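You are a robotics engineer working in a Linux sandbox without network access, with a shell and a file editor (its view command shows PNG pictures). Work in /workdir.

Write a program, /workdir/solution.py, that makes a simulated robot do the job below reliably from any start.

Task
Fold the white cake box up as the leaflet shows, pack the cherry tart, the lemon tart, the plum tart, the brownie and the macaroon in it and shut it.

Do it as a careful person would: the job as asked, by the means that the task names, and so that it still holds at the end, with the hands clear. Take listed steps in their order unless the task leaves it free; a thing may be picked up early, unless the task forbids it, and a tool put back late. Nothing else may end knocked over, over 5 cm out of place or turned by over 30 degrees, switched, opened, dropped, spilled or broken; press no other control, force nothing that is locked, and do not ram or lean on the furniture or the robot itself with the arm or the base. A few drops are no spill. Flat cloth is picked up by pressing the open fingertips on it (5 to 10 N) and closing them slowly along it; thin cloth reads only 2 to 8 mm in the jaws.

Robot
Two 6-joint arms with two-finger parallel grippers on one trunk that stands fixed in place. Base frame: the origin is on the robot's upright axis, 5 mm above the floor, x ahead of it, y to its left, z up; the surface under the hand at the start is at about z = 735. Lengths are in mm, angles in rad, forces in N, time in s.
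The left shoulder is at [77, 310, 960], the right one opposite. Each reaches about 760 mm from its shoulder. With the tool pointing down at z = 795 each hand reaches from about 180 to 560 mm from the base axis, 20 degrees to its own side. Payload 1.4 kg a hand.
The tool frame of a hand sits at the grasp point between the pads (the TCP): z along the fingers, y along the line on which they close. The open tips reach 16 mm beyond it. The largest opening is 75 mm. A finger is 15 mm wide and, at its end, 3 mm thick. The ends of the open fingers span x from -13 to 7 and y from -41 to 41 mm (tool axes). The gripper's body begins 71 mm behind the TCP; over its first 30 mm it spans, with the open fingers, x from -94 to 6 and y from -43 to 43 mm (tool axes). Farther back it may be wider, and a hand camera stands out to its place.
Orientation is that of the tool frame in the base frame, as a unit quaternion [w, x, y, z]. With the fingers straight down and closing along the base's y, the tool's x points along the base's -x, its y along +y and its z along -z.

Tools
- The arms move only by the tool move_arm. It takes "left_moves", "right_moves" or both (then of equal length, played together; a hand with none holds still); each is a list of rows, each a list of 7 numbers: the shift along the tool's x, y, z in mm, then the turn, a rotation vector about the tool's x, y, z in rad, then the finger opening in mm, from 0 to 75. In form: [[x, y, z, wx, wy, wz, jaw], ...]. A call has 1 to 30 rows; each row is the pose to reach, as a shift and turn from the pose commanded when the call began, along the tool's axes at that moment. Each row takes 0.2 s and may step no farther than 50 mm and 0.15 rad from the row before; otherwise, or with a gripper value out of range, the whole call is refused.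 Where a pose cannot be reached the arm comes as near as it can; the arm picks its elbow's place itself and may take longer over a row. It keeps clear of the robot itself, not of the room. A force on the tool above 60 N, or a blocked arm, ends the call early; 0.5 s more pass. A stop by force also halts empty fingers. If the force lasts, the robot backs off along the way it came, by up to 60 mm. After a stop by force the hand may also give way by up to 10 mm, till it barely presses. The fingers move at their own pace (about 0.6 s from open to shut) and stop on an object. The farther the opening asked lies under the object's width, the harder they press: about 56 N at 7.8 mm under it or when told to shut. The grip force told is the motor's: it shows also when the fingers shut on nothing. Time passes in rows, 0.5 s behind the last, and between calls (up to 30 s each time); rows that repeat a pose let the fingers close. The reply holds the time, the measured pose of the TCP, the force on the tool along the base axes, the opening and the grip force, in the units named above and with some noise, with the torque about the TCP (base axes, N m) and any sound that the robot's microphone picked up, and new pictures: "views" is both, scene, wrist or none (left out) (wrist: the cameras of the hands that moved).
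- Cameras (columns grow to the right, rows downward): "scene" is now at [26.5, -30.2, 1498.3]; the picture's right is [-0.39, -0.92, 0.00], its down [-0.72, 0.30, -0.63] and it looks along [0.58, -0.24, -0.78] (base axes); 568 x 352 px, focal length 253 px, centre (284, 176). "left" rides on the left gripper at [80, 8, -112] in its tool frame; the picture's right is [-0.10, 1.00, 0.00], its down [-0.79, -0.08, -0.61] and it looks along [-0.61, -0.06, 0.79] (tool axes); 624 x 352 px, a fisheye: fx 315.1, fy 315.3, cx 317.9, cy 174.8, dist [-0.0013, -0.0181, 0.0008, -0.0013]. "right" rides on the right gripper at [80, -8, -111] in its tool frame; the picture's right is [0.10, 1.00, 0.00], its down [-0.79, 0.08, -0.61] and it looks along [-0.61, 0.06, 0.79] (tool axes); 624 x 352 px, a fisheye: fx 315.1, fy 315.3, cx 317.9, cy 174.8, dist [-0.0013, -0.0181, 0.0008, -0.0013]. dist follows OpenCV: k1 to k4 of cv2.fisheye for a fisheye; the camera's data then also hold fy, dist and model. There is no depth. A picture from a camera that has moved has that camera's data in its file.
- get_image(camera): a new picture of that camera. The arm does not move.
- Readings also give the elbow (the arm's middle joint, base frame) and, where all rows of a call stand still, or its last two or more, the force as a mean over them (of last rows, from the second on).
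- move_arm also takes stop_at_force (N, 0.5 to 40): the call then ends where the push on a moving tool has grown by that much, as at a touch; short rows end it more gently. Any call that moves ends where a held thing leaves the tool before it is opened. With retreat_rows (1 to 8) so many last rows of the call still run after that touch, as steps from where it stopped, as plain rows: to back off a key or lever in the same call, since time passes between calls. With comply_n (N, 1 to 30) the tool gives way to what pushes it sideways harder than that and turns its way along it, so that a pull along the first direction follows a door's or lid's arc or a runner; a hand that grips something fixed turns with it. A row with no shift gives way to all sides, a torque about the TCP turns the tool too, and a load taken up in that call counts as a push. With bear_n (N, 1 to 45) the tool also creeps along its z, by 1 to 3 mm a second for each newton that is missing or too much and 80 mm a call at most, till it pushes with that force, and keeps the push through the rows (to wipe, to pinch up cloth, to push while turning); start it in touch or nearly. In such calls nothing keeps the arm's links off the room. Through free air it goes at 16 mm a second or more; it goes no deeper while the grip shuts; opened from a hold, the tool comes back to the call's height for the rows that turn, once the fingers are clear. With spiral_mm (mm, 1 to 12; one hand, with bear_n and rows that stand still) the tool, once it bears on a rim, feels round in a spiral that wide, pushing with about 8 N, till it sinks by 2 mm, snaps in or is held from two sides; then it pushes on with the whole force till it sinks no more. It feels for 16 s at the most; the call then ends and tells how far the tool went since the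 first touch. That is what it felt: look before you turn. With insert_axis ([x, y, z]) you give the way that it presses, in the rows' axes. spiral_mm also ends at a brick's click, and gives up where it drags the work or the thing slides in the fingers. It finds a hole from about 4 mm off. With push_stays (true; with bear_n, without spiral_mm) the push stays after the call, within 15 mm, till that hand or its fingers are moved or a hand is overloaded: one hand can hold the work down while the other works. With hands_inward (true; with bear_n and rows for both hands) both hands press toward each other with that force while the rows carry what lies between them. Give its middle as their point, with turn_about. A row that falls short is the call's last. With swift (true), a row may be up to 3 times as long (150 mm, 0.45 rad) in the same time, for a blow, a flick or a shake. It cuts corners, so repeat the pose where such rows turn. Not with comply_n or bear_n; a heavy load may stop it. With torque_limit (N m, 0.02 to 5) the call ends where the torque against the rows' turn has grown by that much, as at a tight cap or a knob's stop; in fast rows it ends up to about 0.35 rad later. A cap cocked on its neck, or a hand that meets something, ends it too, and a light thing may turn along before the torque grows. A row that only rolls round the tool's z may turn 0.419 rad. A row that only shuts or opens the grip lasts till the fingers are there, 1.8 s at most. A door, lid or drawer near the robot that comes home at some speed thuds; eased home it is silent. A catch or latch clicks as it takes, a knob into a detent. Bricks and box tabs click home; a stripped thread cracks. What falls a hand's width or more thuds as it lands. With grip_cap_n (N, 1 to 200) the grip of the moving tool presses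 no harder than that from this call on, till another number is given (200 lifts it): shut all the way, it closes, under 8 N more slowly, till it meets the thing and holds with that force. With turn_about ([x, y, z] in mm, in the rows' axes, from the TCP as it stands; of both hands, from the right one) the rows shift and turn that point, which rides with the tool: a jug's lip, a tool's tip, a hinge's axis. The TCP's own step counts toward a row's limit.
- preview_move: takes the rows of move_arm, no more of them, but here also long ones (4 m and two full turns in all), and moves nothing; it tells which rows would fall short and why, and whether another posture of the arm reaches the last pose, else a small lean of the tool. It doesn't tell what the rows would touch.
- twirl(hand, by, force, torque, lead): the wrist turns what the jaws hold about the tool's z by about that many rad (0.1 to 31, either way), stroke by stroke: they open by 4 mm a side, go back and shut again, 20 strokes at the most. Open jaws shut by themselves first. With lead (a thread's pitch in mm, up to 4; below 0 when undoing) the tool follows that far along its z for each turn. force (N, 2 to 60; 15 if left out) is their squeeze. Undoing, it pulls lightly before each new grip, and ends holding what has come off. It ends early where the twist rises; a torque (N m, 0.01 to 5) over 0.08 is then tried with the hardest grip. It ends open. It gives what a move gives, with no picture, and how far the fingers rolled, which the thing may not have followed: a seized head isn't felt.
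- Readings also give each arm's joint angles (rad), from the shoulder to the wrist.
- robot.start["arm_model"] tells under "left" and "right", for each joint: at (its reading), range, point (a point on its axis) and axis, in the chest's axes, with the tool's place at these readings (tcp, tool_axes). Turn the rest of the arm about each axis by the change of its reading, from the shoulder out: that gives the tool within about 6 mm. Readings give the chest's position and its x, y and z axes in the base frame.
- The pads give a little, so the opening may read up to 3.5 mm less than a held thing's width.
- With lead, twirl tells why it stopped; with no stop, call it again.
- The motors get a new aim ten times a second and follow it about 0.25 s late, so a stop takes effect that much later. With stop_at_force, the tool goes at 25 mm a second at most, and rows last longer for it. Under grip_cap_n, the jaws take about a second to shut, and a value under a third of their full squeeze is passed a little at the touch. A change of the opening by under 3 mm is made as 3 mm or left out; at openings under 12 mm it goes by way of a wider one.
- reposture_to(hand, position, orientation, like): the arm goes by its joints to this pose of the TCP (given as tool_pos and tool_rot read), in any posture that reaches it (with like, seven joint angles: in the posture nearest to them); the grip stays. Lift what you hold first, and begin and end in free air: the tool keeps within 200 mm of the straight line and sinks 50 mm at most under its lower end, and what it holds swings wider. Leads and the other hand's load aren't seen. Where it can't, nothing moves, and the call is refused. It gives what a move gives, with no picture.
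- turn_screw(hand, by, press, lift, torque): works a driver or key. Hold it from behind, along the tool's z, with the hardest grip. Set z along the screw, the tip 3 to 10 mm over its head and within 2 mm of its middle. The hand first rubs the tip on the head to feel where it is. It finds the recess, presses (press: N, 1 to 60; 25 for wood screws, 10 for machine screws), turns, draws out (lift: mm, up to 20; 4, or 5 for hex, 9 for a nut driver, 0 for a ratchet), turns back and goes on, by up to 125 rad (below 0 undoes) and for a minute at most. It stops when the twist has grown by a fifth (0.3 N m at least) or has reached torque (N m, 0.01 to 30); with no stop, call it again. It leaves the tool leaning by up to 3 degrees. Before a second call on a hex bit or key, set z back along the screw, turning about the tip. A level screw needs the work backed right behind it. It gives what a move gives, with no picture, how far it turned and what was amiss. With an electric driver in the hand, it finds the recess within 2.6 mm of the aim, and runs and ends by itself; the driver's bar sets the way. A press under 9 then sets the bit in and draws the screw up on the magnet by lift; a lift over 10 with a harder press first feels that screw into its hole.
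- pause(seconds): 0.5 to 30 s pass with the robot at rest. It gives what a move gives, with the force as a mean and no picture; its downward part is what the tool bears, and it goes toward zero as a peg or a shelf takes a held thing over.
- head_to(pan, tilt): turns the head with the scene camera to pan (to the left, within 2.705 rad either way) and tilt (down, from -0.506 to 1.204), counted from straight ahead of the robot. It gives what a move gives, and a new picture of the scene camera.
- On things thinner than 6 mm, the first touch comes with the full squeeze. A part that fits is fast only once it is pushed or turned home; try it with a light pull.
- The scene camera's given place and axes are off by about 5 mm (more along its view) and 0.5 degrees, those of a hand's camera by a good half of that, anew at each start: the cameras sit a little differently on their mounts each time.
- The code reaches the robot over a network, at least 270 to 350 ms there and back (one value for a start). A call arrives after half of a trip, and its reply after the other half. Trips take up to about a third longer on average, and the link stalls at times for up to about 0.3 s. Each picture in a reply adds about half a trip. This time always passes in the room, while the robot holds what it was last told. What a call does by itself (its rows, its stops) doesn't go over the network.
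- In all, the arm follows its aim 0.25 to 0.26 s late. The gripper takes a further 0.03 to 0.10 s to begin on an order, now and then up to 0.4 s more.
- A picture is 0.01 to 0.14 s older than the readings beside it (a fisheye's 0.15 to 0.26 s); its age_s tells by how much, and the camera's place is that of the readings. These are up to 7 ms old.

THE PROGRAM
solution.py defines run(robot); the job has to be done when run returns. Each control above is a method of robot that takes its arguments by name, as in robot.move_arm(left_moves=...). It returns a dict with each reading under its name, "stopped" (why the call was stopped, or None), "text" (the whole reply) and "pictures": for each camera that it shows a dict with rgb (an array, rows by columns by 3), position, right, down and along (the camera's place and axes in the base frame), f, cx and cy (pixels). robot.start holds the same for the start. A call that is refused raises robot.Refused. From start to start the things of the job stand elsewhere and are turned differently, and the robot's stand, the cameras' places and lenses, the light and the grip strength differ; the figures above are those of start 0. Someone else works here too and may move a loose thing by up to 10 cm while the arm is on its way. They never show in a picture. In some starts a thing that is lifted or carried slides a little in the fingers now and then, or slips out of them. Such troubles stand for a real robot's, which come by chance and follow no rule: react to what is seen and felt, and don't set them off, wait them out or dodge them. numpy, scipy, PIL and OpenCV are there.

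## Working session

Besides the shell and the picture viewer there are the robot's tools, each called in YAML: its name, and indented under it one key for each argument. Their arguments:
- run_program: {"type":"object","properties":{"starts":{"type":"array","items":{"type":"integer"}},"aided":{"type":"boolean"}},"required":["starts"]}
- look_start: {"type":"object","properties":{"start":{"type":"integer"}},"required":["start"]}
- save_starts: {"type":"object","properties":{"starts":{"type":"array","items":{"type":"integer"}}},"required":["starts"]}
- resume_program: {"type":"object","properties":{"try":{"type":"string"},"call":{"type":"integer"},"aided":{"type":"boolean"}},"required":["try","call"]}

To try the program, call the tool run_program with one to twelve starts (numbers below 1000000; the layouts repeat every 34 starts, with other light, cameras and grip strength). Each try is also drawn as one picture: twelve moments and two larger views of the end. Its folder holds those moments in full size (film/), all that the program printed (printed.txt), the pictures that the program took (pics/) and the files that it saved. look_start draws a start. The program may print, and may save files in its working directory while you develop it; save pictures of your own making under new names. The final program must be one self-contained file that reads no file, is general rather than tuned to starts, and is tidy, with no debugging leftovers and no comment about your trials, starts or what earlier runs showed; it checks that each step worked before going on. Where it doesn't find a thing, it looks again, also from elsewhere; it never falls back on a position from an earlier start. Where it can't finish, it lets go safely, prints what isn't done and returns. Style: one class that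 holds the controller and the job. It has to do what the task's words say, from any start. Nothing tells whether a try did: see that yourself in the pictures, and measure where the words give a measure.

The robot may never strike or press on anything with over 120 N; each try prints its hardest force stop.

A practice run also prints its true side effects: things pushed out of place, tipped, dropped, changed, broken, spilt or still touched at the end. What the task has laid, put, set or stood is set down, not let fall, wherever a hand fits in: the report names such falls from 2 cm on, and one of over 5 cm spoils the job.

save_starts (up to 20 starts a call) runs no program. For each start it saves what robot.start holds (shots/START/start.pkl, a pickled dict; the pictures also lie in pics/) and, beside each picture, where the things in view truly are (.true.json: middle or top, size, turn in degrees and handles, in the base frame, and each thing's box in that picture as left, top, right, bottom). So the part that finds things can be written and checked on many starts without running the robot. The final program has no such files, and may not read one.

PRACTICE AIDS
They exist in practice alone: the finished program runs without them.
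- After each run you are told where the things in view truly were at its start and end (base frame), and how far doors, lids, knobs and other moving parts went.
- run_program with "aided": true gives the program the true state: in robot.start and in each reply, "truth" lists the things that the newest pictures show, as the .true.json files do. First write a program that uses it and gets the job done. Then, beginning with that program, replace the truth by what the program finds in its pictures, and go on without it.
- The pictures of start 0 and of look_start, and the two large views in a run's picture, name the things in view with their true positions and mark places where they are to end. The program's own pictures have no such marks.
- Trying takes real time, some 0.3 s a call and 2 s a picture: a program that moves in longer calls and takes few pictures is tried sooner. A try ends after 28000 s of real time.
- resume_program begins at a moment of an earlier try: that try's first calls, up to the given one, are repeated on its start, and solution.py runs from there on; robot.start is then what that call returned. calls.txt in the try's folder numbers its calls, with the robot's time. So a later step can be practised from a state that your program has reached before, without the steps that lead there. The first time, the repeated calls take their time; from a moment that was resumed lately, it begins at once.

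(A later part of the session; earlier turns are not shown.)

```bash
cd /workdir/dev; wc -l p*.py dbg.py e_roll.py fake.py; cat p0_head.py
```

```text
   299 p0_head.py
   312 p1_arm.py
   269 p2_see.py
    89 p3_survey.py
   364 p4_fold.py
   158 p5_plan.py
   197 p6_pack.py
    75 p7_shut.py
    62 p8_job.py
    20 pd.py
    43 pd2.py
    17 pd3.py
    97 dbg.py
    18 e_roll.py
    49 fake.py
  2069 total
"""Folds the cake box as its leaflet shows, packs the five pastries in it and shuts it.

Lengths are in mm and poses are 4x4 matrices. The box frame has its origin on the table under the
middle of the box's floor, u towards the box's right side, v towards its back and z up.
"""
import re
from collections import namedtuple
from functools import partial
from itertools import product

import cv2
import numpy as np
from scipy.spatial import ConvexHull
from scipy.spatial.distance import cdist
from scipy.spatial.transform import Rotation

HANDS = ('left', 'right')
OTHER = {'left': 'right', 'right': 'left'}
UP = np.array([0., 0., 1.])


def rotation(vector):
    return cv2.Rodrigues(np.asarray(vector, float))[0]


def rotvec(matrix):
    return Rotation.from_matrix(matrix).as_rotvec()


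def unit(v):
    v = np.asarray(v, float)
    return v / (np.linalg.norm(v, axis=-1, keepdims=True) + 1e-12)


def about(axis, degrees):
    return rotation(unit(axis) * np.radians(degrees))


def pose(R=np.eye(3), p=(0, 0, 0)):
    M = np.eye(4)
    M[:3, :3], M[:3, 3] = R, p
    return M


def inverse(M):
    return pose(M[:3, :3].T, -M[:3, :3].T @ M[:3, 3])


def apply(M, points):
    return np.asarray(points, float) @ M[:3, :3].T + M[:3, 3]


def nudged(M, twist):
    """The pose shifted by twist[:3] and turned on the spot by twist[3:]."""
    return pose(rotation(twist[3:]) @ M[:3, :3], M[:3, 3] + twist[:3])


def gap(A, B):
    """The twist that nudges pose A into pose B."""
    return np.r_[B[:3, 3] - A[:3, 3], rotvec(B[:3, :3] @ A[:3, :3].T)]


def inside(polygon, points):
    a = np.asarray(polygon, float)
    b = np.roll(a, -1, 0)
    x, y = points[:, 0, None], points[:, 1, None]
    cross = (b[:, 0] - a[:, 0]) * (y - a[:, 1]) / (b[:, 1] - a[:, 1] + 1e-12) + a[:, 0]
    return (((a[:, 1] > y) != (b[:, 1] > y)) & (x < cross)).sum(1) % 2 == 1


def project(picture, points):
    """Pixels of points that are given in the camera's own frame."""
    x, y, z = points[..., 0], points[..., 1], points[..., 2]
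    if picture.get('model') == 'fisheye':
        r = np.hypot(x, y) + 1e-9
        angle = np.arctan2(r, z)
        scale = angle * np.polyval([*picture['dist'][::-1], 1], np.minimum(angle, 1.4) ** 2) / r
    else:
        scale = 1 / np.maximum(z, 1.)
    return np.stack([picture['cx'] + picture['f'] * scale * x,
                     picture['cy'] + picture.get('fy', picture['f']) * scale * y], -1)


def rays(picture, pixels):
    """Unit rays through pixels, in the camera's own frame."""
    pixels = np.asarray(pixels, float)
    x = (pixels[..., 0] - picture['cx']) / picture['f']
    y = (pixels[..., 1] - picture['cy']) / picture.get('fy', picture['f'])
    if picture.get('model') != 'fisheye':
        return unit(np.stack([x, y, np.ones_like(x)], -1))
    angle = r = np.hypot(x, y) + 1e-9
    for _ in range(6):
        angle = r / np.polyval([*picture['dist'][::-1], 1], angle ** 2)
    return np.stack([np.sin(angle) * x / r, np.sin(angle) * y / r, np.cos(angle)], -1)


def sample(image, pixels):
    pixels = np.asarray(pixels, np.float32)
    return cv2.remap(image, pixels[..., 0], pixels[..., 1], cv2.INTER_LINEAR, borderMode=cv2.BORDER_REPLICATE)


def corners(low, high):
    return np.array([[x, y, z] for x in (low[0], high[0]) for y in (low[1], high[1]) for z in (low[2], high[2])], float)


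def filled(vertices):
    """Points along the edges of a convex body."""
    pairs = np.unique(np.sort(ConvexHull(vertices).simplices[:, [[0, 1], [1, 2], [2, 0]]].reshape(-1, 2)), axis=0)
    return np.unique(np.vstack([np.linspace(a, b, int(np.linalg.norm(b - a) / 18) + 2) for a, b in vertices[pairs]]), axis=0)


def finer(path, parts):
    """The path with each leg cut into parts."""
    path = np.array(path, float)
    return np.vstack([path[:1], *np.linspace(path[:-1], path[1:], parts + 1, axis=1)[:, 1:]])


def polar(radius, degrees):
    return radius * np.array([np.cos(np.radians(degrees)), np.sin(np.radians(degrees))])


def wrapped(radians):
    return (radians + np.pi) % (2 * np.pi) - np.pi


# A grid of places (x, y) on and around the table, CELL apart.
CELL = 4.
GRID = np.stack(np.meshgrid(np.arange(0, 1100, CELL), np.arange(-900, 760, CELL), indexing='ij'), -1)


def cells(points):
    """Column and row of places in the grid."""
    return (np.asarray(points)[..., 1::-1] - GRID[0, 0, ::-1]) / CELL


def disc(radius):
    return cv2.getStructuringElement(cv2.MORPH_ELLIPSE, (2 * radius + 1,) * 2)


def grown(mask, radius):
    return cv2.dilate(mask.astype(np.uint8), disc(radius)) > 0


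def opened(mask, radius):
    return grown(~grown(~mask, radius), radius)


def depth(mask):
    """For each cell of the grid how far it lies inside the mask."""
    inner, outer = (cv2.distanceTransform(part.astype(np.uint8), cv2.DIST_L2, 5) for part in (mask, ~mask))
    return CELL * (inner - outer)


def largest_patch(mask):
    count, labels = cv2.connectedComponents(mask.astype(np.uint8))
    return mask & (labels == np.bincount(labels.ravel(), mask.ravel(), count).argmax())


def convex(mask):
    if not mask.any():
        return mask
    return cv2.fillConvexPoly(mask.astype(np.uint8), cv2.convexHull(np.argwhere(mask)[:, ::-1].astype(np.int32)), 1) > 0


def beyond_edge(score):
    """The cells beyond the straight line that cuts the most negative score off the near side of the grid."""
    def cut(degrees):
        steps = ((GRID @ polar(1, degrees) + 900) / CELL).astype(int)
        total = np.cumsum(np.bincount(steps.ravel(), score.ravel()))
        return total.min(), steps > total.argmin()

    return min(map(cut, range(-50, 51)), key=lambda option: option[0])[1]


def blank_panels():
    """name: (parent, point on the crease, direction away from the crease, outline), on the flat blank."""
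    def both(half):
        return half + [(-u, v) for u, v in half[::-1]]

    panels = {
        'floor': (None, None, None, both([(96.5, -86.5), (96.5, 86.5)])),
        'front': ('floor', (0, -86.5), (0, -1), both([(97.7, -127.7), (97.7, -86.5)])),
        'top': ('front', (0, -127.7), (0, -1), both([(93.7, -134.5), (93.7, -127.7)])),
        'inner': ('top', (0, -134.5), (0, -1), both([(37.5, -173.4), (37.5, -176.1), (72, -176.1), (72, -173.4),
                                                     (91.7, -173.4), (93, -134.5)])),
        'back': ('floor', (0, 86.5), (0, 1), both([(96.5, 86.5), (96.5, 127.5)])),
        'lid': ('back', (0, 127.5), (0, 1), both([(92.3, 127.5), (92.3, 290.5)])),
        'flap': ('lid', (0, 290.5), (0, 1), both([(86.2, 290.5), (75.2, 323.5)]))}
    for name, s in (('R', 1), ('L', -1)):
        def mirrored(points):
            return [(s * u, v) for u, v in points][::s]

        panels['side' + name] = ('floor', (s * 96.5, 0), (s, 0), mirrored(
            [(96.5, -83.2), (137.5, -83.2), (137.5, 83.2), (96.5, 83.2)]))
        panels['fear' + name] = ('side' + name, (s * 117, -83.2), (0, -1), mirrored(
            [(99.8, -135.3), (124.3, -135.3), (135.4, -117.5), (135.4, -83.2), (99.8, -83.2)]))
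        panels['bear' + name] = ('side' + name, (s * 117, 83.2), (0, 1), mirrored(
            [(99.5, 83.2), (135.4, 83.2), (135.4, 112.7), (124.3, 130.8), (99.5, 130.8)]))
        panels['wing' + name] = ('lid', (s * 92.3, 209), (s, 0), mirrored(
            [(92.3, 132), (102, 135.8), (111, 145.2), (118.3, 155.8), (124.8, 170), (124.8, 271), (92.3, 284)]))
    return panels


CARD = 3.
PANELS = blank_panels()
NAMES = list(PANELS)
LENGTH = {name: ((np.array(outline) - point) @ away).max() for name, (_, point, away, outline) in PANELS.items() if point}
LENGTH['inner'] = 39.
SLOTS = [[(s * 36.5, -77.6), (s * 72.8, -77.6), (s * 72.8, -81.4), (s * 36.5, -81.4)][::s] for s in (1, -1)]


def turned_body(*rings, sides=16):
    """Points round a body, from its rings (radius, height)."""
    return np.array([[*polar(radius, (k + .5) * 360 / sides), z] for radius, z in rings for k in range(sides)])


# For each pastry its width, its body and the part of it that shows its own colour.
Pastry = namedtuple('Pastry', 'width body face')
TART = Pastry(46, turned_body((19, 0), (23, 20)), turned_body((17, 20)))
PASTRIES = {'cherry tart': TART, 'lemon tart': TART, 'plum tart': TART,
            'brownie': Pastry(40, *[turned_body((28, 0), (28, 24), sides=4)] * 2),
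            'macaroon': Pastry(42, *[turned_body((20, 0), (21, 6), (18, 16), (10, 23), (1, 25))] * 2)}

# The thickness of their board, the height at which they are carried, and places (u, v) for them in the box.
BOARD, CARRY = 12., 62.
BERTHS = [(-49, 38), (-49, -32), (49, 38), (49, -32), (0, 3), (0, 44), (0, -38), (-56, 3), (56, 3)]

# Colours against the white card's, as logarithms of red to green, green to blue and brightness: means and spreads.
COLOURS = {'cherry tart': ((1.1, 0, -1.2), (.3, .27, .35)),
           'lemon tart': ((.19, 1.2, -.5), (.06, .27, .35)),
           'plum tart': ((.48, -.4, -1.1), (.15, .25, .35)),
           'brownie': ((.25, .1, -1.15), (.05, .06, .35)),
           'macaroon': ((.13, .24, -.1), (.045, .05, .3)),
           'crust': ((.23, .48, -.4), (.05, .1, .35)),
           'board': ((.29, .33, -.75), (.055, .09, .35)),
           'table': ((-.25, .1, -.7), (.12, .08, .45)),
           'grey': ((0, 0, -.5), (.04, .05, .7))}
IN_GLARE = {'cherry tart': ('plum tart', 'brownie'), 'plum tart': ('brownie',), 'lemon tart': ('macaroon',)}

# The right arm at zero angles, from the chest; the left one is its mirror image.
AXIS_POINTS = np.array([[60, -300, 0], [80, -300, 0], [80, -300, 264], [20, -300, 509], [20, -300, 583],
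                        [20, -300, 583]], float)
AXES = np.array([[0, 0, 1], [0, 1, 0], [0, 1, 0], [0, 1, 0], [1, 0, 0], [0, 1, 0]], float)
TOOL = pose(about([1, 0, 0], -90), [64, -133.7, 583])
MIRROR = {'right': np.eye(4), 'left': np.diag([1., -1, 1, 1])}
SHOULDER = {hand: apply(MIRROR[hand], AXIS_POINTS[0]) for hand in HANDS}
SPAN = np.array([[-2.58, -1.53, .3, -1.535, .04, -2.055], [3.01, 2.05, 3.05, 1.535, 3.1, 2.055]])
STIFFNESS = np.array([68, 68, 68, 8.5, 8.5, 8.5]) * 1000
MOST_GIVE = .35
JOINT_LAG = np.array([.005, .011, .010, .008, .008, .008])

# In the tool frame: one finger with the jaws shut, the rest of the hand, and the end of the fingers.
FINGER = np.array([[6.5, 0, 16], [6.5, 2.5, 16], [-5.5, 0, 16], [-5.5, 2.5, 16], [7, 0, -66], [7, 25, -66],
                   [7, 25, -50], [7, 8, -12], [-56, 0, -36], [-56, 20, -40], [-94, 0, -55], [-94, 25, -55]], float)
BODY = [corners((-94, -45, -100), (7, 45, -62)), corners((-78, -34, -190), (-10, 34, -100)),
        corners((-10, -22, -126), (95, 22, -98))]
FILLED = [filled(part) for part in [FINGER] + BODY]
TIP = np.array([.5, 0, 16])

# A waypoint: true pose, jaw opening, the push to exert there (force and moment) and speed in mm a second.
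Way = namedtuple('Way', 'pose jaw push speed', defaults=(None, np.zeros(6), None))

# How a hand stands to a crease: which way round, where along it, and how far it leans to its camera's side.
Stance = namedtuple('Stance', 'hand flip along pitch')

# How a hand presses on the card: where in the box frame, with what heading, and how far it leans to its camera's side.
Hold = namedtuple('Hold', 'hand u v heading pitch')

# How a hand holds a pastry: the place of its foot, the way the fingers point and how far they lean.
Grasp = namedtuple('Grasp', 'x y z heading pitch')

# A stroke presses this hard (N) and rolls this far. A crease keeps the share SET of what it was bent beyond
# FLEX. A flap counts as flat below FLAT, and its edge slides on a finger beyond STEEP (degrees).
PRESS, TILT, SET, FLEX, FLAT, STEEP = 24., 32., .62, 14., 8., 96.

# For each kind of flap the angle to bend it to, and the angle at which it has to rest afterwards.
FOLDS = {'side': (163, 77), 'top': (150, 66), 'front': (84, 26), 'wing': (158, 80), 'flap': (112, 48)}

# Room to spare for a hand: no more than AMPLE is looked for, and with less than ENOUGH the box is moved.
AMPLE, ENOUGH = 20., 4.

# Where the hands wait, and the place of the box (x, y, yaw) at which both arms reach best round it.
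PARKED = {hand: Way(pose(np.diag([-1., 1, -1]), [250, y, 1000]), 75.) for hand, y in zip(HANDS, (480, -480))}
WORKPLACE = np.array([415, -75, np.radians(185)])

# A step of the job and the creases that it bends: plan() gives its room and how the hands stand, do() takes the latter.
Step = namedtuple('Step', 'what creases plan do')

# Layout of the filter's state: the box's pose, each arm's joint offsets and remaining pose error,
# the scene camera's pose error and the angles of the creases (degrees).
BOX, PLACE = slice(0, 6), [0, 1, 5]
OFFSETS = {'left': slice(6, 12), 'right': slice(18, 24)}
SLACK = {'left': slice(12, 18), 'right': slice(24, 30), 'scene': slice(30, 36)}
CREASE = {name: 35 + i for i, name in enumerate(NAMES) if i}
SLACK_SD = np.array([1.5, 1.5, 1.5, .006, .006, .006])


class Trouble(Exception):
    """A step that could not be done."""
```

```bash
cd /workdir/dev; cat p4_fold.py
```

```text
    # ------------------------------------------------------------------ placing fingers at a crease

    def crease(self, name, along=0.):
        """A frame on the underside of a panel's crease: x along it, y away from the parent, z up from the parent."""
        parent, point, away, _ = PANELS[name]
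        R = np.array([[away[1], -away[0], 0], [*away, 0], UP]).T
        return self.box() @ self.panel_poses()[parent] @ pose(R, [*point, 0]) @ pose(p=[along, 0, 0])

    @staticmethod
    def fingertip(frame, stance, point, tilt, jaw, force=(0, 0), offset=0.):
        """The end of the fingers at a point (out, up) from a crease, exerting a force (out, up) there.

        The jaws close across the crease, and the tilt raises the outer finger. The offset tells how far
        outward from the middle of the jaws the point lies.
        """
        R = about([1, 0, 0], tilt)
        point, force = np.array([stance.along, *point]), frame[:3, 1:3] @ force
        M = (frame @ pose(R @ about([0, 1, 0], -stance.flip * stance.pitch), point + .1 * abs(stance.pitch) * R[:, 2])
             @ pose(np.diag([-stance.flip, stance.flip, -1.]), [0, -offset, 0]) @ pose(p=-TIP))
        return Way(M, float(np.clip(jaw, 0, 75)), np.r_[force, np.cross(apply(frame, point) - M[:3, 3], force)])

    def astride(self, frame, stance, inset, tilt, jaw, height=0., press=0.):
        """The inner fingertip on the card inside a crease, the outer one beyond it."""
        return self.fingertip(frame, stance, (-inset - 2.5, CARD + height), tilt, jaw, (0, -press), -jaw / 2 - 2.5)

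    @staticmethod
    def stances(hands, alongs, pitches):
        """All stances of these kinds, those from early in each list first."""
        stances = [Stance(*kind) for kind in product(hands, (1, -1), alongs, pitches)]
        return sorted(stances, key=lambda s: 3 * hands.index(s.hand) + .7 * alongs.index(s.along) + 2 * pitches.index(s.pitch))

    def hover(self, hand, make):
        """Brings a hand to the waypoint that make() gives and looks, till the box is seen to have stayed."""
        for _ in range(4):
            way = make()
            self.see(self.travel(hand, way.pose, way.jaw, hold=2, views='both', grip=200))
            if np.linalg.norm(gap(way.pose, make().pose) * [1, 1, .3, 100, 100, 100]) < 15:
                return
        raise Trouble('the box keeps moving')

    # ------------------------------------------------------------------ bending a flap against a braced finger

    def profile(self, name):
        """Length and angle of a flap out to the corner that a finger takes; how far out and up the flap reaches."""
        poses = self.panel_poses()
        to_crease = inverse(self.crease(name)) @ self.box()
        chain = {'top': ('top', 'inner'), 'front': ('front', 'top', 'inner')}.get(name, (name,))
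        ends = [apply(to_crease @ poses[part], [*(np.add(PANELS[part][1], LENGTH[part] * np.array(PANELS[part][2]))), CARD / 2])
                for part in chain]
        y, z = ends[int(name == 'top' or name == 'front' and self.angle(name) < FLAT)][1:] - [0, CARD / 2]
        return np.hypot(y, z), np.degrees(np.arctan2(z, y)), max(0., *(end[1] for end in ends)), max(end[2] for end in ends)

    @staticmethod
    def stroke(length, inset, start, target):
        """Tilts, jaw openings and flap angles of a stroke.

        The hand first rolls the flap up without sliding on its edge; if the flap is then steep enough
        to slide, the jaws close on to the target.
        """
        def edge(angle, tilt):
            """The opening at which the outer finger touches the flap, and how far up the finger its edge lies."""
            root = polar(CARD / 2, angle - 90 - tilt) + polar(inset + 2.5, -tilt) + polar(CARD / 2, -90 - tilt)
            end = root + polar(length, angle - tilt)
            at_tip = root[0] + (end[0] - root[0]) * np.clip(-root[1] / (end[1] - root[1] + 1e-9), 0, 1)
            return max(end[0], at_tip if angle > 90 else 0) - 2.5, end[1]

        first = -np.degrees(np.arctan2(CARD, length + inset + 6)) if start < FLAT else 0.
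        path, angle, grip = [], start, edge(start, first)[1]
        for tilt in np.linspace(first, TILT, 9):
            while angle < min(target, 88 + tilt) and edge(angle + .5, tilt)[1] <= grip:
                angle += .5
            path.append((tilt, edge(angle, tilt)[0], angle))
        if angle > STEEP:
            path += [(TILT, edge(step, TILT)[0], step) for step in np.linspace(angle, target, int(abs(target - angle) / 9) + 2)[1:]]
        return path

    def flap_stance(self, name):
        frame, points = self.crease(name), self.obstacles(box=False)

        def room(stance):
            at = partial(self.astride, frame, stance, 36)
            ways = [self.astride(frame, stance, 22, -4, 75, press=PRESS), at(TILT, 18, press=PRESS),
                    at(TILT, 60, press=PRESS), at(0, 75, 75)]
            return self.room(stance.hand, ways, points)

        alongs = {'side': (0, -25, 25, -50, 50), 'wing': (0, -25, 25), 'flap': (0, -25, 25)}.get(name[:4], (0,))
        return self.roomiest(self.stances(('right', 'left'), alongs, (0, 12, -12, 22)), room)

    def balance(self, hand, at, tilt):
        """Rolls the pressing hand till both fingertips bear on what is under them."""
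        step, last = 1.8, 0
        for _ in range(6):
            force, moment = self.reading[hand + '_ft_force'][2], 1000 * np.array(self.reading[hand + '_moment'])
            axis = unit(gap(at(0, 75).pose, at(10, 75).pose)[3:])
            off = moment @ axis / (75 * max(force, 10)) + .07
            step /= 2 if off * last < 0 else 1
            if abs(off) < .2 or step < .4:
                break
            tilt, last = tilt + step * np.clip(off, -.6, .6), off
            self.move(**{hand: [at(tilt, 75, press=PRESS)]}, hold=1)
        return tilt

    def bend(self, name, stance, target):
        """One stroke on a flap, which stays held. Returns the angle planned and the maker of the waypoints."""
        def plan():
            length, start, extent, height = self.profile(name)
            inset = min(36., 68 - extent)
            path = self.stroke(length, inset, max(0., start), target + start - self.angle(name))
            at = partial(self.astride, self.crease(name), stance, inset)
            return path, at, at(0, 75, max(height + 20, 58))

        hand = stance.hand
        if np.linalg.norm(gap(self.goal[hand].pose, plan()[2].pose) * [1, 1, .3, 100, 100, 100]) > 25:
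            self.hover(hand, lambda: plan()[2])
        path, at, above = plan()
        tilt = 1.3 * path[0][0]
        ways = [above, at(tilt, 75, 5), at(tilt, 75, -1)._replace(speed=30), at(tilt, 75, press=PRESS)]
        ways = [way._replace(speed=way.speed or 100) for way in ways]
        if tilt:
            self.move(**{hand: ways}, hold=1)
            tilt, ways = self.balance(hand, at, tilt), []
        _, last_jaw, last_angle = path[-1]
        reached = last_angle - path[0][2] + self.angle(name)
        through, flat = reached > target - 3, self.angle(name) < FLAT
        for step, jaw, angle in [(tilt, *path[0][1:])] * 4 + path[1:]:
            pinch = jaw - (9 + flat * step / 4) * (angle < last_angle - 5 or not through)
            ways.append(at(step, jaw, press=PRESS)._replace(jaw=float(np.clip(pinch, last_jaw * through, 75))))
        self.move(**{hand: ways}, speed=45, hold=8 if through else 1, grip=19 if flat else 13)
        return reached, at

    def unbend(self, hand, at, height):
        """Lets a bent flap go, rises and takes pictures."""
        jaw = self.reading[hand + '_gripper_width']
        ways = [at(TILT - 4, min(jaw + 15, 75), press=PRESS), at(TILT / 2, min(max(jaw + 15, 65), 75), press=PRESS / 2),
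                at(0, 75, press=8), at(0, 75, 3), at(0, 75, height)]
        return self.move(**{hand: ways}, speed=90, hold=2, grip=200, views='both')

    def fold_flap(self, name, stance):
        """Strokes a flap till it is seen to rest steeply enough."""
        target, enough = FOLDS[name.rstrip('RL')]
        self.calibrate(stance.hand)
        self.park(OTHER[stance.hand])
        for _ in range(6):
            if self.angle(name) < enough:
                reached, at = self.bend(name, stance, target)
                reply = self.unbend(stance.hand, at, 90 if name == 'front' else 65)
                self.loosen(**{name: (max(self.angle(name), SET * (min(reached, 145) - FLEX)), 8)})
                self.see(reply, name)
        if self.angle(name) < enough:
            raise Trouble('a flap springs back too far')

    # ------------------------------------------------------------------ holding the card down

    def holding(self, hold, height=0., press=0.):
        """Both open fingertips on the card, or at a height above it."""
        frame = self.box() @ pose(about(UP, hold.heading), [hold.u, hold.v, CARD])
        return self.fingertip(frame, Stance(hold.hand, -1, 0, hold.pitch), (0, height), 0, 75, (0, -press))

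    def hold_down(self, hold):
        at = partial(self.holding, hold)
        self.hover(hold.hand, lambda: at(65))
        self.move(**{hold.hand: [at(65), at(6), at(-1)._replace(speed=30), at(0, PRESS)]}, speed=100, hold=1)

    def lift_off(self, hand):
        """Stops pressing, opens the jaws if they grip, and parks the hand."""
        way, width = self.goal[hand], self.reading[hand + '_gripper_width']
        jaw = min(width + 18, 75.) if width > 3 else way.jaw
        if way.push.any() or jaw > way.jaw + 3:
            self.move(**{hand: [way._replace(jaw=jaw), way._replace(jaw=jaw, push=way.push / 6), Way(way.pose, jaw)]}, hold=1)
        self.park(hand)

    # ------------------------------------------------------------------ the ears

    def ear_ways(self, name, stance):
        """The back of the inner finger hooks the ear round, the jaws pinch it to its side wall and let it go."""
        side = PANELS[name][0]
        frame, sense = self.crease(side), -np.prod(np.sign(PANELS[name][1]))
        flare = LENGTH[side] * np.cos(np.radians(np.clip(self.angle(side), 75, 90)))

        def at(inner, outer, beyond, height=12):
            return self.astride(frame, stance._replace(along=sense * (83.2 + beyond)), inner, 0, inner + outer, height)

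        pinch, end = 6.5 if name.startswith('bear') else 22.5, 52 - .3 * stance.pitch
        path = finer([(-17 - flare, 29 + flare, end), (2 - flare, 10 + flare, end), (16, 10 + flare, end - 6),
                      (28, 10 + flare, end - 21), (33, 9 + flare, 5), (28, 4, -18), (pinch, 1.5, -28)], 3)
        away = finer([path[-1], (30, 2, -24), (52, 2, -20)], 3)
        return (at(*path[0], 62), [at(*point) for point in path],
                [at(*point) for point in away] + [at(52, 16, -20), at(52, 16, -20, 62), at(37, 38, 5, 75)])

    def ear_stances(self, name):
        """A stance at the ear for one hand, and a hold on the card for the other."""
        points, ways, holds = self.obstacles(box=False), {}, {}
        aside = -45 * np.sign(PANELS[name][1][0])
        places = {'left': (-60, -115) if name.startswith('bear') else (-162,),
                  'right': (190,) if name.startswith('bear') else (60, 115)}
        for hand, heading in zip(HANDS, (-90, 90)):
            options = [Hold(hand, u, v, heading + turn, pitch)
                       for pitch, u, v, turn in product((38, 25), (0, aside), places[hand], (0, -30, 30)) if v > -160 or not turn]
            holds[OTHER[hand]] = options
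        alone, chosen = {}, {}

        def hold_room(stance, hold):
            held = self.holding(hold, 0, PRESS)
            if hold not in alone:
                alone[hold] = self.room(hold.hand, [held, self.holding(hold, 65)], points)
            return min(alone[hold], self.room(stance.hand, ways[stance], points, held) - 8) if alone[hold] > 0 else alone[hold]

        def room(stance):
            above, sweep, away = self.ear_ways(name, stance)
            ways[stance] = [away[-3], away[-1], *sweep[::6], above]
            least = self.room(stance.hand, ways[stance], points)
            if least > 0:
                least, chosen[stance] = self.roomiest(holds[stance.hand], partial(hold_room, stance))
            return least

        least, stance = self.roomiest(self.stances(('right', 'left'), [0], (20, 30, 10)), room)
        return least, (chosen.get(stance), stance)

    def fold_ear(self, name, choice):
        hold, stance = choice
        hand, enough = stance.hand, 85 if name.startswith('bear') else 66
        for each in HANDS:
            self.calibrate(each)
        self.park(hand)
        self.hold_down(hold)
        for _ in range(3):
            if self.angle(name) < enough:
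                self.hover(hand, lambda: self.ear_ways(name, stance)[0])
                above, sweep, away = self.ear_ways(name, stance)
                self.move(**{hand: [above] + sweep}, speed=60, hold=5, grip=10)
                reply = self.move(**{hand: away}, speed=80, hold=2, grip=200, views='both')
                self.loosen(**{name: (enough + 8, 8)})
                self.see(reply, PANELS[name][0], name)
        if self.angle(name) < enough:
            raise Trouble('an ear springs back too far')
        self.park(hand)
        self.lift_off(hold.hand)

    # ------------------------------------------------------------------ the front wall

    def roll_ways(self, stance):
        """With the outer fingertip braced on the table before the wall, the inner finger rolls the inner wall over."""
        frame = self.crease('front')

        def at(lean, jaw, height=0., press=0., out=8.5):
            return self.fingertip(frame, stance, (out, height), -lean, jaw, (0, -press), jaw / 2 + 2.5)

        path = finer([(56, 75), (48, 67), (40, 57), (32, 47), (25, 37), (18, 27), (15, 20)], 3)
        return (at(56, 75, 40, out=62), [at(56, 75, 8), at(56, 75, -1)._replace(speed=30), at(56, 75, press=20)],
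                [at(*point, press=20) for point in path])

    def upright(self, stance):
        """The room and the stance for the same hand when it stands upright over the front wall."""
        return self.roomiest([stance._replace(pitch=stance.pitch + more) for more in (0, 8, 16, 24)], lambda option: min(
            self.ease(stance.hand, self.fingertip(self.crease('front'), option, (-4, z), 0, 40)) for z in (4, 70)))

    def roll_stances(self):
        """Stances of the hand that holds the front wall up and of the one that rolls the inner wall over."""
        frame, points = self.crease('front'), self.obstacles(box=False)

        def room(pair):
            holder, roller = pair
            at = partial(self.astride, frame, holder, 34)
            held = at(TILT + 4, 52, press=PRESS)
            least = self.room(holder.hand, [held, at(0, 75, press=PRESS), at(0, 75, 90)], points)
            if least < 0:
                return least
            above, _, roll = self.roll_ways(roller)
            return min(least, self.room(roller.hand, [above, *roll[::9]], points, held), self.upright(roller)[0])

        return self.roomiest([(holder, roller) for roller in self.stances(['left'], (45, -45), (0, 12, 24))
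                              for holder in self.stances(['right'], [-50 * np.sign(roller.along)], (12, 0, 22))], room)

    def roll_over(self, pair):
        holder, roller = pair
        hand = roller.hand
        if self.angle('inner') > 75:
            return
        self.park(hand)
        _, held = self.bend('front', holder, FOLDS['front'][0])
        self.loosen(front=(82, 6), fearR=(93, 6), fearL=(93, 6))
        above = self.roll_ways(roller)[0]
        self.see(self.travel(hand, above.pose, 75., hold=2, views='both'), 'front', 'top')
        if self.angle('front') < 68:
            raise Trouble('the front wall is not held up')
        above, land, roll = self.roll_ways(roller)
        self.move(**{hand: [above] + land}, speed=80, hold=1)
        self.move(**{hand: roll}, speed=35, hold=3, grip=13)
        self.move(**{holder.hand: [held(TILT, 68, press=PRESS), held(TILT, 68, press=6), held(TILT, 68, 4), held(TILT, 68, 70)]},
                  speed=80, grip=200)
        self.loosen(front=(89, 2), top=(78, 5), inner=(101, 5), sideR=(89, 2), sideL=(89, 2), fearR=(90, 1), fearL=(90, 1))
        self.park(holder.hand)
        at = partial(self.fingertip, self.crease('front'), self.upright(roller)[1])
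        self.move(**{hand: [at((-10, 4), -2, 18, (0, -6)), at((-10, 7), 0, 18)]}, speed=40, hold=1)
        self.move(**{hand: [at((-5, 8), 0, 0)]}, hold=5, grip=200)
        closed = self.reading[hand + '_gripper_width'] < 18
        reply = self.move(**{hand: [at((-5, 8), 0, 40)] * 3 + [at((-5, 70), 0, 40)]}, speed=80, hold=2, views='both')
        self.see(reply, *(() if closed else ('front', 'inner')))
        if not closed:
            raise Trouble('the inner wall did not go down')

    def press_ways(self, hold):
        """Both fingertips press the top of the double wall down."""
        at = partial(self.holding, hold)
        return [at(72), at(47), at(41)._replace(speed=25), *[at(41, 28)] * 3, at(41), at(72)]

    def squeeze_ways(self, stance):
        """The jaws squeeze the double wall, bear down on it and rock it."""
        at = partial(self.fingertip, self.crease('front'), stance)
        low, high = (-3.4, 8), (-3.4, 70)
        return [at(high, 0, 40), at(low, 0, 40), *[at(low, 0, 0)] * 6, *(at(low, tilt, 0, (0, -20)) for tilt in (0, 10, 10, 10, 0)),
                at(low, 0, 0), *[at(low, 0, 40)] * 3, at(high, 0, 40)]

    def lock_stances(self):
        points = self.obstacles(box=False)
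        kinds = {self.press_ways: [Hold(hand, 0, -81.5, heading, pitch) for pitch in (10, 20, 30) for hand in HANDS for heading in (-90, 90)],
                 self.squeeze_ways: self.stances(HANDS, [0], (0, 12, 24))}
        best = {ways: self.roomiest(options, lambda option: self.room(option.hand, ways(option)[::4], points))
                for ways, options in kinds.items()}
        return min(room for room, _ in best.values()), [(ways, option) for ways, (_, option) in best.items()]

    def lock(self, choices):
        """Works the double wall till both its tabs have been heard to click."""
        for ways, option in choices * 2:
            if self.clicks < 2:
                self.park(OTHER[option.hand])
                self.hover(option.hand, lambda: ways(option)[0])
                self.see(self.move(**{option.hand: ways(option)}, speed=70, hold=2, views='both'))
        if self.clicks < 2:
            raise Trouble('the tabs did not click home')

    # ------------------------------------------------------------------ the back wall

    def raise_ways(self, stance):
        """A shut fingertip gets under the far end of the lid, swings it up about the back crease and lets it back."""
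        at = partial(self.fingertip, self.crease('back'), stance, tilt=-50, jaw=0)
        path = finer([(236, 2.2), (208, 2.5), (205, 30), (180, 60), (180, 91), (180, 91), (180, 58), (190, 24)], 5)
        return [at((240, 60))] + [at(polar(*point)) for point in path] + [at((245, 75))]

    def raise_stances(self):
        points = self.obstacles(box=False)
        least, stance = self.roomiest(self.stances(['right'], (0, 30, -30), (12, 0, 24)),
                                      lambda option: self.room('right', self.raise_ways(option)[::5], points))
        if least < 0:
            return least, None
        upright = self.raise_ways(stance)[21]
        holds = [Hold('left', 0, v, heading, 28) for v in (30, 0) for heading in (-90, -60, -30)]
        own, hold = self.roomiest(holds, lambda option: self.room(
            'left', [self.holding(option, 0, PRESS), self.holding(option, 65)], points, upright))
        return min(least, own), (hold, stance)

    def raise_back(self, choice):
        hold, stance = choice
        self.park('right')
        self.hold_down(hold)
        self.hover('right', lambda: self.raise_ways(stance)[0])
        reply = self.move(right=self.raise_ways(stance), speed=80, hold=2, views='both')
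        self.loosen(back=(38, 8))
        self.see(reply, 'back')
        if self.angle('back') < 22:
            raise Trouble('the back wall did not come up')
        self.park('right')
        self.lift_off('left')
```

```bash
cd /workdir/dev; cat e_roll.py; cat dbg.py; cat p8_job.py; cat mk.sh
```

```text
def exp(s):
    roller,holder=Stance('left',1,45,0),Stance('right',1,-50,12); frame=s.crease('front'); R=lambda: rep(s,'left','front','front','top','inner')
    def at(lean,jaw,height=0.,press=0.,out=6.5): return s.fingertip(frame,roller,(out,height),-lean,jaw,(0,-press),jaw/2+2.5)
    held=partial(s.astride,frame,holder,34)
    s.move(right=[held(TILT,s.goal['right'].jaw-10,press=PRESS)],hold=3,grip=25); rep(s,'right','front','front','top','inner')
    s.move(left=[at(58,71,8),at(58,71,-1)._replace(speed=30),at(58,71,press=26)],speed=80,hold=1); R()
    path=[(58,71),(48,65),(40,56),(32,46),(25,36),(18,26),(12,18)]
    for k in range(1,7):
        s.move(left=[at(*p,press=26) for p in finer(path[k-1:k+1],3)],speed=35,hold=1,grip=200); R()
        if k==2:
            s.move(right=[held(TILT,68,press=PRESS),held(TILT,68,press=6),held(TILT,68,4),held(TILT,68,70)],speed=80,grip=200); R()
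            s.loosen(front=(89,2),top=(88,5),inner=(11,5),sideR=(89,2),sideL=(89,2),fearR=(90,1),fearL=(90,1)); s.park('right')
    a=partial(s.fingertip,frame,s.upright(roller)[1])
    s.move(left=[a((-5,3),-3,12,(0,-10))],speed=40,hold=2); R()
    s.move(left=[a((-3.4,3),0,0,(0,-8))],hold=4,grip=200); R()
    s.move(left=[a((-3.4,3),10,0,(0,-15))],speed=40,hold=2); R()
    s.move(left=[a((-3.4,3),0,0,(0,-8))],speed=40,hold=2); R()
    s.move(left=[a((-3.4,6),0,0)]+[a((-3.4,8),0,40)]*3+[a((-3.4,70),0,40)],speed=80,hold=2); R()
import pickle, time, sys, copy, traceback
np.set_printoptions(precision=1,suppress=True,linewidth=220)
TN={'right front ear':'fearR','left front ear':'fearL','right back ear':'bearR','left back ear':'bearL','right side':'sideR','left side':'sideL','front wall':'front','wall top':'top','inner wall':'inner','back wall':'back','lid':'lid','lid flap':'flap','right lid wing':'wingR','left lid wing':'wingL'}
def FAKE(s): return type(s.robot).__name__=='Fake'
def short(c):
    if isinstance(c,Stance): return f'{c.hand[0]}{c.flip:+d}/{c.along:.0f}/{c.pitch}'
    if callable(c): return c.__name__[:5]
    if isinstance(c,(tuple,list)): return '('+' '.join(map(short,c))+')'
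    return f'{c:.0f}' if isinstance(c,float) else str(c)
class Dev(CakeBoxPacker):
    def __init__(s,robot):
        s.log=[]; s.truth={}; s.tt={}; s.ncall=0; s.lines=[]; s.left=None
        super().__init__(robot)
        if 'STATE' in globals():
            import base64,zlib; st=pickle.loads(zlib.decompress(base64.b64decode(STATE))); s.__dict__.update(st); s.goal={h:Way(*g) for h,g in s.goal.items()}; s.reading.update(robot.start if not FAKE(s) else {})
        s.note(robot.start); s.log.append(('start',robot.start,None))
    def say(s,*a):
        s.lines.append(f'{s.ncall:3d} '+' '.join(map(str,a)))
    def state(s):
        d={k:copy.deepcopy(v) if k not in('table','free','scenery','board') else v for k,v in s.__dict__.items() if k not in('robot','log','rims','skin','hulls','goal','reading','lines')}
        d['goal']={h:tuple(g) for h,g in s.goal.items()}; d['reading']={k:v for k,v in s.reading.items() if k not in('pictures','truth','text')}; return d
    def note(s,r):
        for t in r.get('truth',[]):
            n=t['name'].replace('white cake box ',''); n=TN.get(n,n); s.truth[n]=t; s.tt[n]=s.ncall
    def call(s,name,**a):
        pre=s.state(); r=super().call(name,**a); s.ncall+=1; s.note(r)
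        stack=[f.name for f in traceback.extract_stack()[:-1] if f.name not in('move','call','travel','<lambda>')]
        s.log.append((name,r,dict(pre=pre,n=s.ncall,args=a,tag='/'.join(stack[-3:]))))
        for l in r['text'].split('\n'):
            if ('reach' in l or 'heard' in l) and not r['stopped']: s.say('!!',l[:150],stack[-1])
        if r['stopped']: s.say('!!',r['stopped'][:75],stack[-1])
        return r
    def errors(s):
        b=s.truth.get('white cake box'); out=''
        if s.tt.get('white cake box')==s.ncall:
            e=s.x[:3]+[0,0,1.5]-b['centre']; y=np.degrees(wrapped(s.x[5]-np.radians(b['yaw'])))
            if abs(e).max()>4.5 or abs(y)>1.5 or b['tilt']: out+=f" ERR box{e} {y:.1f} t{b['tilt']}"
        for n in NAMES[1:]:
            if s.tt.get(n)==s.ncall and abs(s.truth[n]['now']-s.angle(n))>(5 if n not in('top','inner') else 8): out+=f" ERR {n} {s.angle(n):.0f}/{s.truth[n]['now']:.0f}"
        return out
    def see(s,reply,*changed):
        if FAKE(s):
            if 'inner' not in changed and s.angle('inner')>70: s.clicks=2
            if changed==('back','lid'): s.loosen(back=(88,1),lid=(93,1))
            if changed==('lid','flap') and s.angle('lid')>70: s.loosen(flap=(90,1))
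            return np.ones((2,len(NAMES)))*30
        s.log[-1][2]['see']=(s.x.copy(),s.P.copy(),changed,dict(s.mount)); was=s.x[PLACE]
        t=super().see(reply,*changed); d=s.x[PLACE]-was; d[2]=np.degrees(d[2]); e=s.errors(); q=t[0].sum()/t[1].sum()
        if changed or e or q<.72 or abs(d).max()>5: s.say('  see',f'{q:.2f}',*(f'{n}={s.angle(n):.0f}' for n in changed),f'moved {d}' if abs(d).max()>3 else '',e)
        return t
    def bend(s,name,st,target):
        r=super().bend(name,st,target); s.say(f"  bend {name} plan {r[0]:.0f} jaw {s.goal[st.hand].jaw:.0f} w {s.reading[st.hand+'_gripper_width']:.0f} g {s.reading[st.hand+'_grasp_force']}"); return r
    def find_fingertips(s,h,p):
        ok=super().find_fingertips(h,p); s.say('  tips',h,ok,s.mount[h]); return ok
    def make_room(s,steps):
        s.left=len(steps); t=time.process_time(); c=super().make_room(steps); s.say(steps[0].what.upper(),short(c),f'room {steps[0].plan()[0]:.0f} cpu {time.process_time()-t:.0f}'); return c
    def slide(s,target):
        s.say('SLIDE',s.x[PLACE]*[1,1,57.3],'->',target*[1,1,57.3]); super().slide(target)
    def drag(s,step):
        a=s.x[PLACE]; super().drag(step); s.say('DRAG',a*[1,1,57.3],'->',s.x[PLACE]*[1,1,57.3])
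    def slide_grip(s,path):
        g,p=super().slide_grip(path); s.say('  grip',short(g),len(p),'of',len(path)); return g,p
    def failed(s,step,t):
        s.say('FAIL',str(t)[:110],[f'{f.name}:{f.lineno}' for f in traceback.extract_tb(t.__traceback__)][1:]); s.let_go()
    def note_pastry(s,kind,place):
        super().note_pastry(kind,place); t=s.truth.get(kind)
        if t and s.tt[kind]==s.ncall and not FAKE(s) and s.ncall>8:
            e=place-[*t['centre'][:2],t['foot_top_z'][0],t['yaw']]; e[3]=(e[3]+45)%90-45 if kind=='brownie' else 0
            if abs(e[:3]).max()>18 or traceback.extract_stack()[-2].name=='find_near': s.say('  ',kind,'in' if kind in s.packed else 'at',place[:2].round(),'err',e.round(),'tilt',t['tilt'])
    def find_near(s,hand,reply,kind,place):
        if FAKE(s): return s.note_pastry(kind,place)
        super().find_near(hand,reply,kind,place)
    def find_pastries(s,view):
        if not(FAKE(s) and s.ncall>4): super().find_pastries(view)
    def survey(s):
        if 'STATE' not in globals(): super().survey()
    def steps(s): return super().steps()[-(s.left or 99):]
    def overlay(s,name,pic,x=None,k=2):
        x=s.x if x is None else x; mask=s.hidden(name,pic)
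        im=cv2.resize(pic['rgb'],None,fx=k,fy=k,interpolation=cv2.INTER_CUBIC)
        cs,_=cv2.findContours(cv2.resize(mask.astype(np.uint8),None,fx=k,fy=k),cv2.RETR_LIST,cv2.CHAIN_APPROX_NONE); cv2.drawContours(im,cs,-1,(0,0,255),1)
        idx,P,uv,n,w=s.view_of_rims(name,pic,mask,x)
        if len(idx):
            way,st=s.edges_near(s.whiteness(pic),mask,uv,n,3)
            for p,g in zip(uv,(st>.2)&(abs(way)<1.5)): cv2.circle(im,tuple(int(v) for v in (p+.5)*k),1,(0,255,0) if g else (255,0,0),-1)
        return im
    def save(s):
        open('notes.txt','w').write('\n'.join(s.lines)+'\n')
        if not FAKE(s): s.log.append(('end',{},dict(pre=s.state(),n=s.ncall+1))); pickle.dump(s.log,open('log.pkl','wb'))
def run(robot):
    s=getattr(robot,'Dev',Dev)(robot) if type(robot).__name__=='Fake' else Dev(robot)
    try: exp(s)
    except Exception as e: s.say('EXC',repr(e),[f'{f.name}:{f.lineno}' for f in traceback.extract_tb(e.__traceback__)][2:])
    s.say('END t',round(s.reading['t']),'cpu',round(time.process_time())); s.save(); return s
def rep(s,h,cr,*names):
    F=inverse(s.crease(cr)); T=F@s.tool(h); r=s.reading; w=r[h+'_gripper_width']; j=w/2+1.2
    s.say(sorted(apply(T,TIP+[[0,j,0],[0,-j,0]])[:,1:].round().astype(int).tolist()),round(np.degrees(np.arctan2(T[1,2],-T[2,2]))),'F',(F[:3,:3]@r[h+'_ft_force']).round(),'w',w,'g',r[h+'_grasp_force'],[round(s.truth[k]['now']) if s.tt.get(k)==s.ncall else '-' for k in names],s.truth['white cake box']['centre'],s.truth['white cake box']['tilt'])

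    # ------------------------------------------------------------------ the job

    def steps(self):
        def flap(what, name):
            return Step(what, [name], partial(self.flap_stance, name), partial(self.fold_flap, name))

        def ear(what, name):
            return Step(f'fold the {what} ear in', [PANELS[name][0], name], partial(self.ear_stances, name), partial(self.fold_ear, name))

        sides = [flap('fold the right side up', 'sideR'), flap('fold the left side up', 'sideL')]
        return [*sorted(sides, key=lambda step: -min(step.plan()[0], ENOUGH)),
                ear('right back', 'bearR'), ear('left back', 'bearL'), ear('right front', 'fearR'), ear('left front', 'fearL'),
                flap('crease the top of the front wall', 'top'), flap('fold the front wall up', 'front'),
                Step('roll the inner wall over', ['front', 'top', 'inner'], self.roll_stances, self.roll_over),
                Step('lock the tabs', [], self.lock_stances, self.lock),
                flap('fold the right wing in', 'wingR'), flap('fold the left wing in', 'wingL'), flap('fold the flap in', 'flap'),
                Step('fold the back wall up', ['back'], self.raise_stances, self.raise_back),
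                Step('bring the box to where it can be shut', [], self.shut_stances, lambda _: None),
                *(Step(f'pack the {kind}', [], partial(self.pack_stances, kind), partial(self.pack, kind)) for kind in PASTRIES),
                Step('shut the lid', ['back', 'lid', 'flap'], self.shut_stances, self.shut)]

    def let_go(self):
        """Takes both hands off the work and parks them."""
        for hand in sorted(HANDS, key=lambda each: np.linalg.norm(self.goal[each].push[:3])):
            try:
                self.lift_off(hand)
            except (Trouble, self.robot.Refused) as trouble:
                print(f'The {hand} hand could not be parked: {trouble}.')

    def look_again(self, creases):
        """Finds how the box is after a failure."""
        hand = HANDS[self.failures % 2] if len(self.calibrated) > 1 else 'right'
        self.see(self.travel(hand, self.vantage(hand, self.x[:3], 290), 75., hold=2, views='both'), *creases)

    def attempt(self, steps):
        """Does the first of the steps, with further tries if it fails. Tells whether it is done."""
        for self.failures in range(4):
            try:
                if self.failures:
                    self.look_again(steps[0].creases)
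                steps[0].do(self.make_room(steps))
                return True
            except (Trouble, self.robot.Refused) as trouble:
                self.failed(steps[0], trouble)
        return False

    def failed(self, step, trouble):
        print(f'A try to {step.what} failed: {trouble}.')
        self.let_go()

    def work(self):
        try:
            self.survey()
        except (Trouble, self.robot.Refused) as trouble:
            print(f'Nothing is done: {trouble}.')
        else:
            steps = self.steps()
            while steps and self.attempt(steps):
                steps.pop(0)
            print(f'Not done: {", ".join(step.what for step in steps)}.' if steps else 'The box is folded, packed and shut.')
        self.let_go()
#!/bin/bash
# mk.sh [expfile] [run folder, call number to resume after]
cd /workdir; cat dev/p[0-9]*_*.py dev/dbg.py > dev/lib.py; cat dev/lib.py ${1:-dev/exp.py} > solution.py
if [ -n "$2" ]; then python3 - "$2" "$3" >> solution.py <<'P'
import sys,pickle,base64,zlib
L=pickle.load(open(sys.argv[1]+'/log.pkl','rb')); e=[e for _,_,e in L if e and e['n']==int(sys.argv[2])+1][0]
print('STATE=%r'%base64.b64encode(zlib.compress(pickle.dumps(e['pre']))))
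P
fi
python3 -c "import solution"
```

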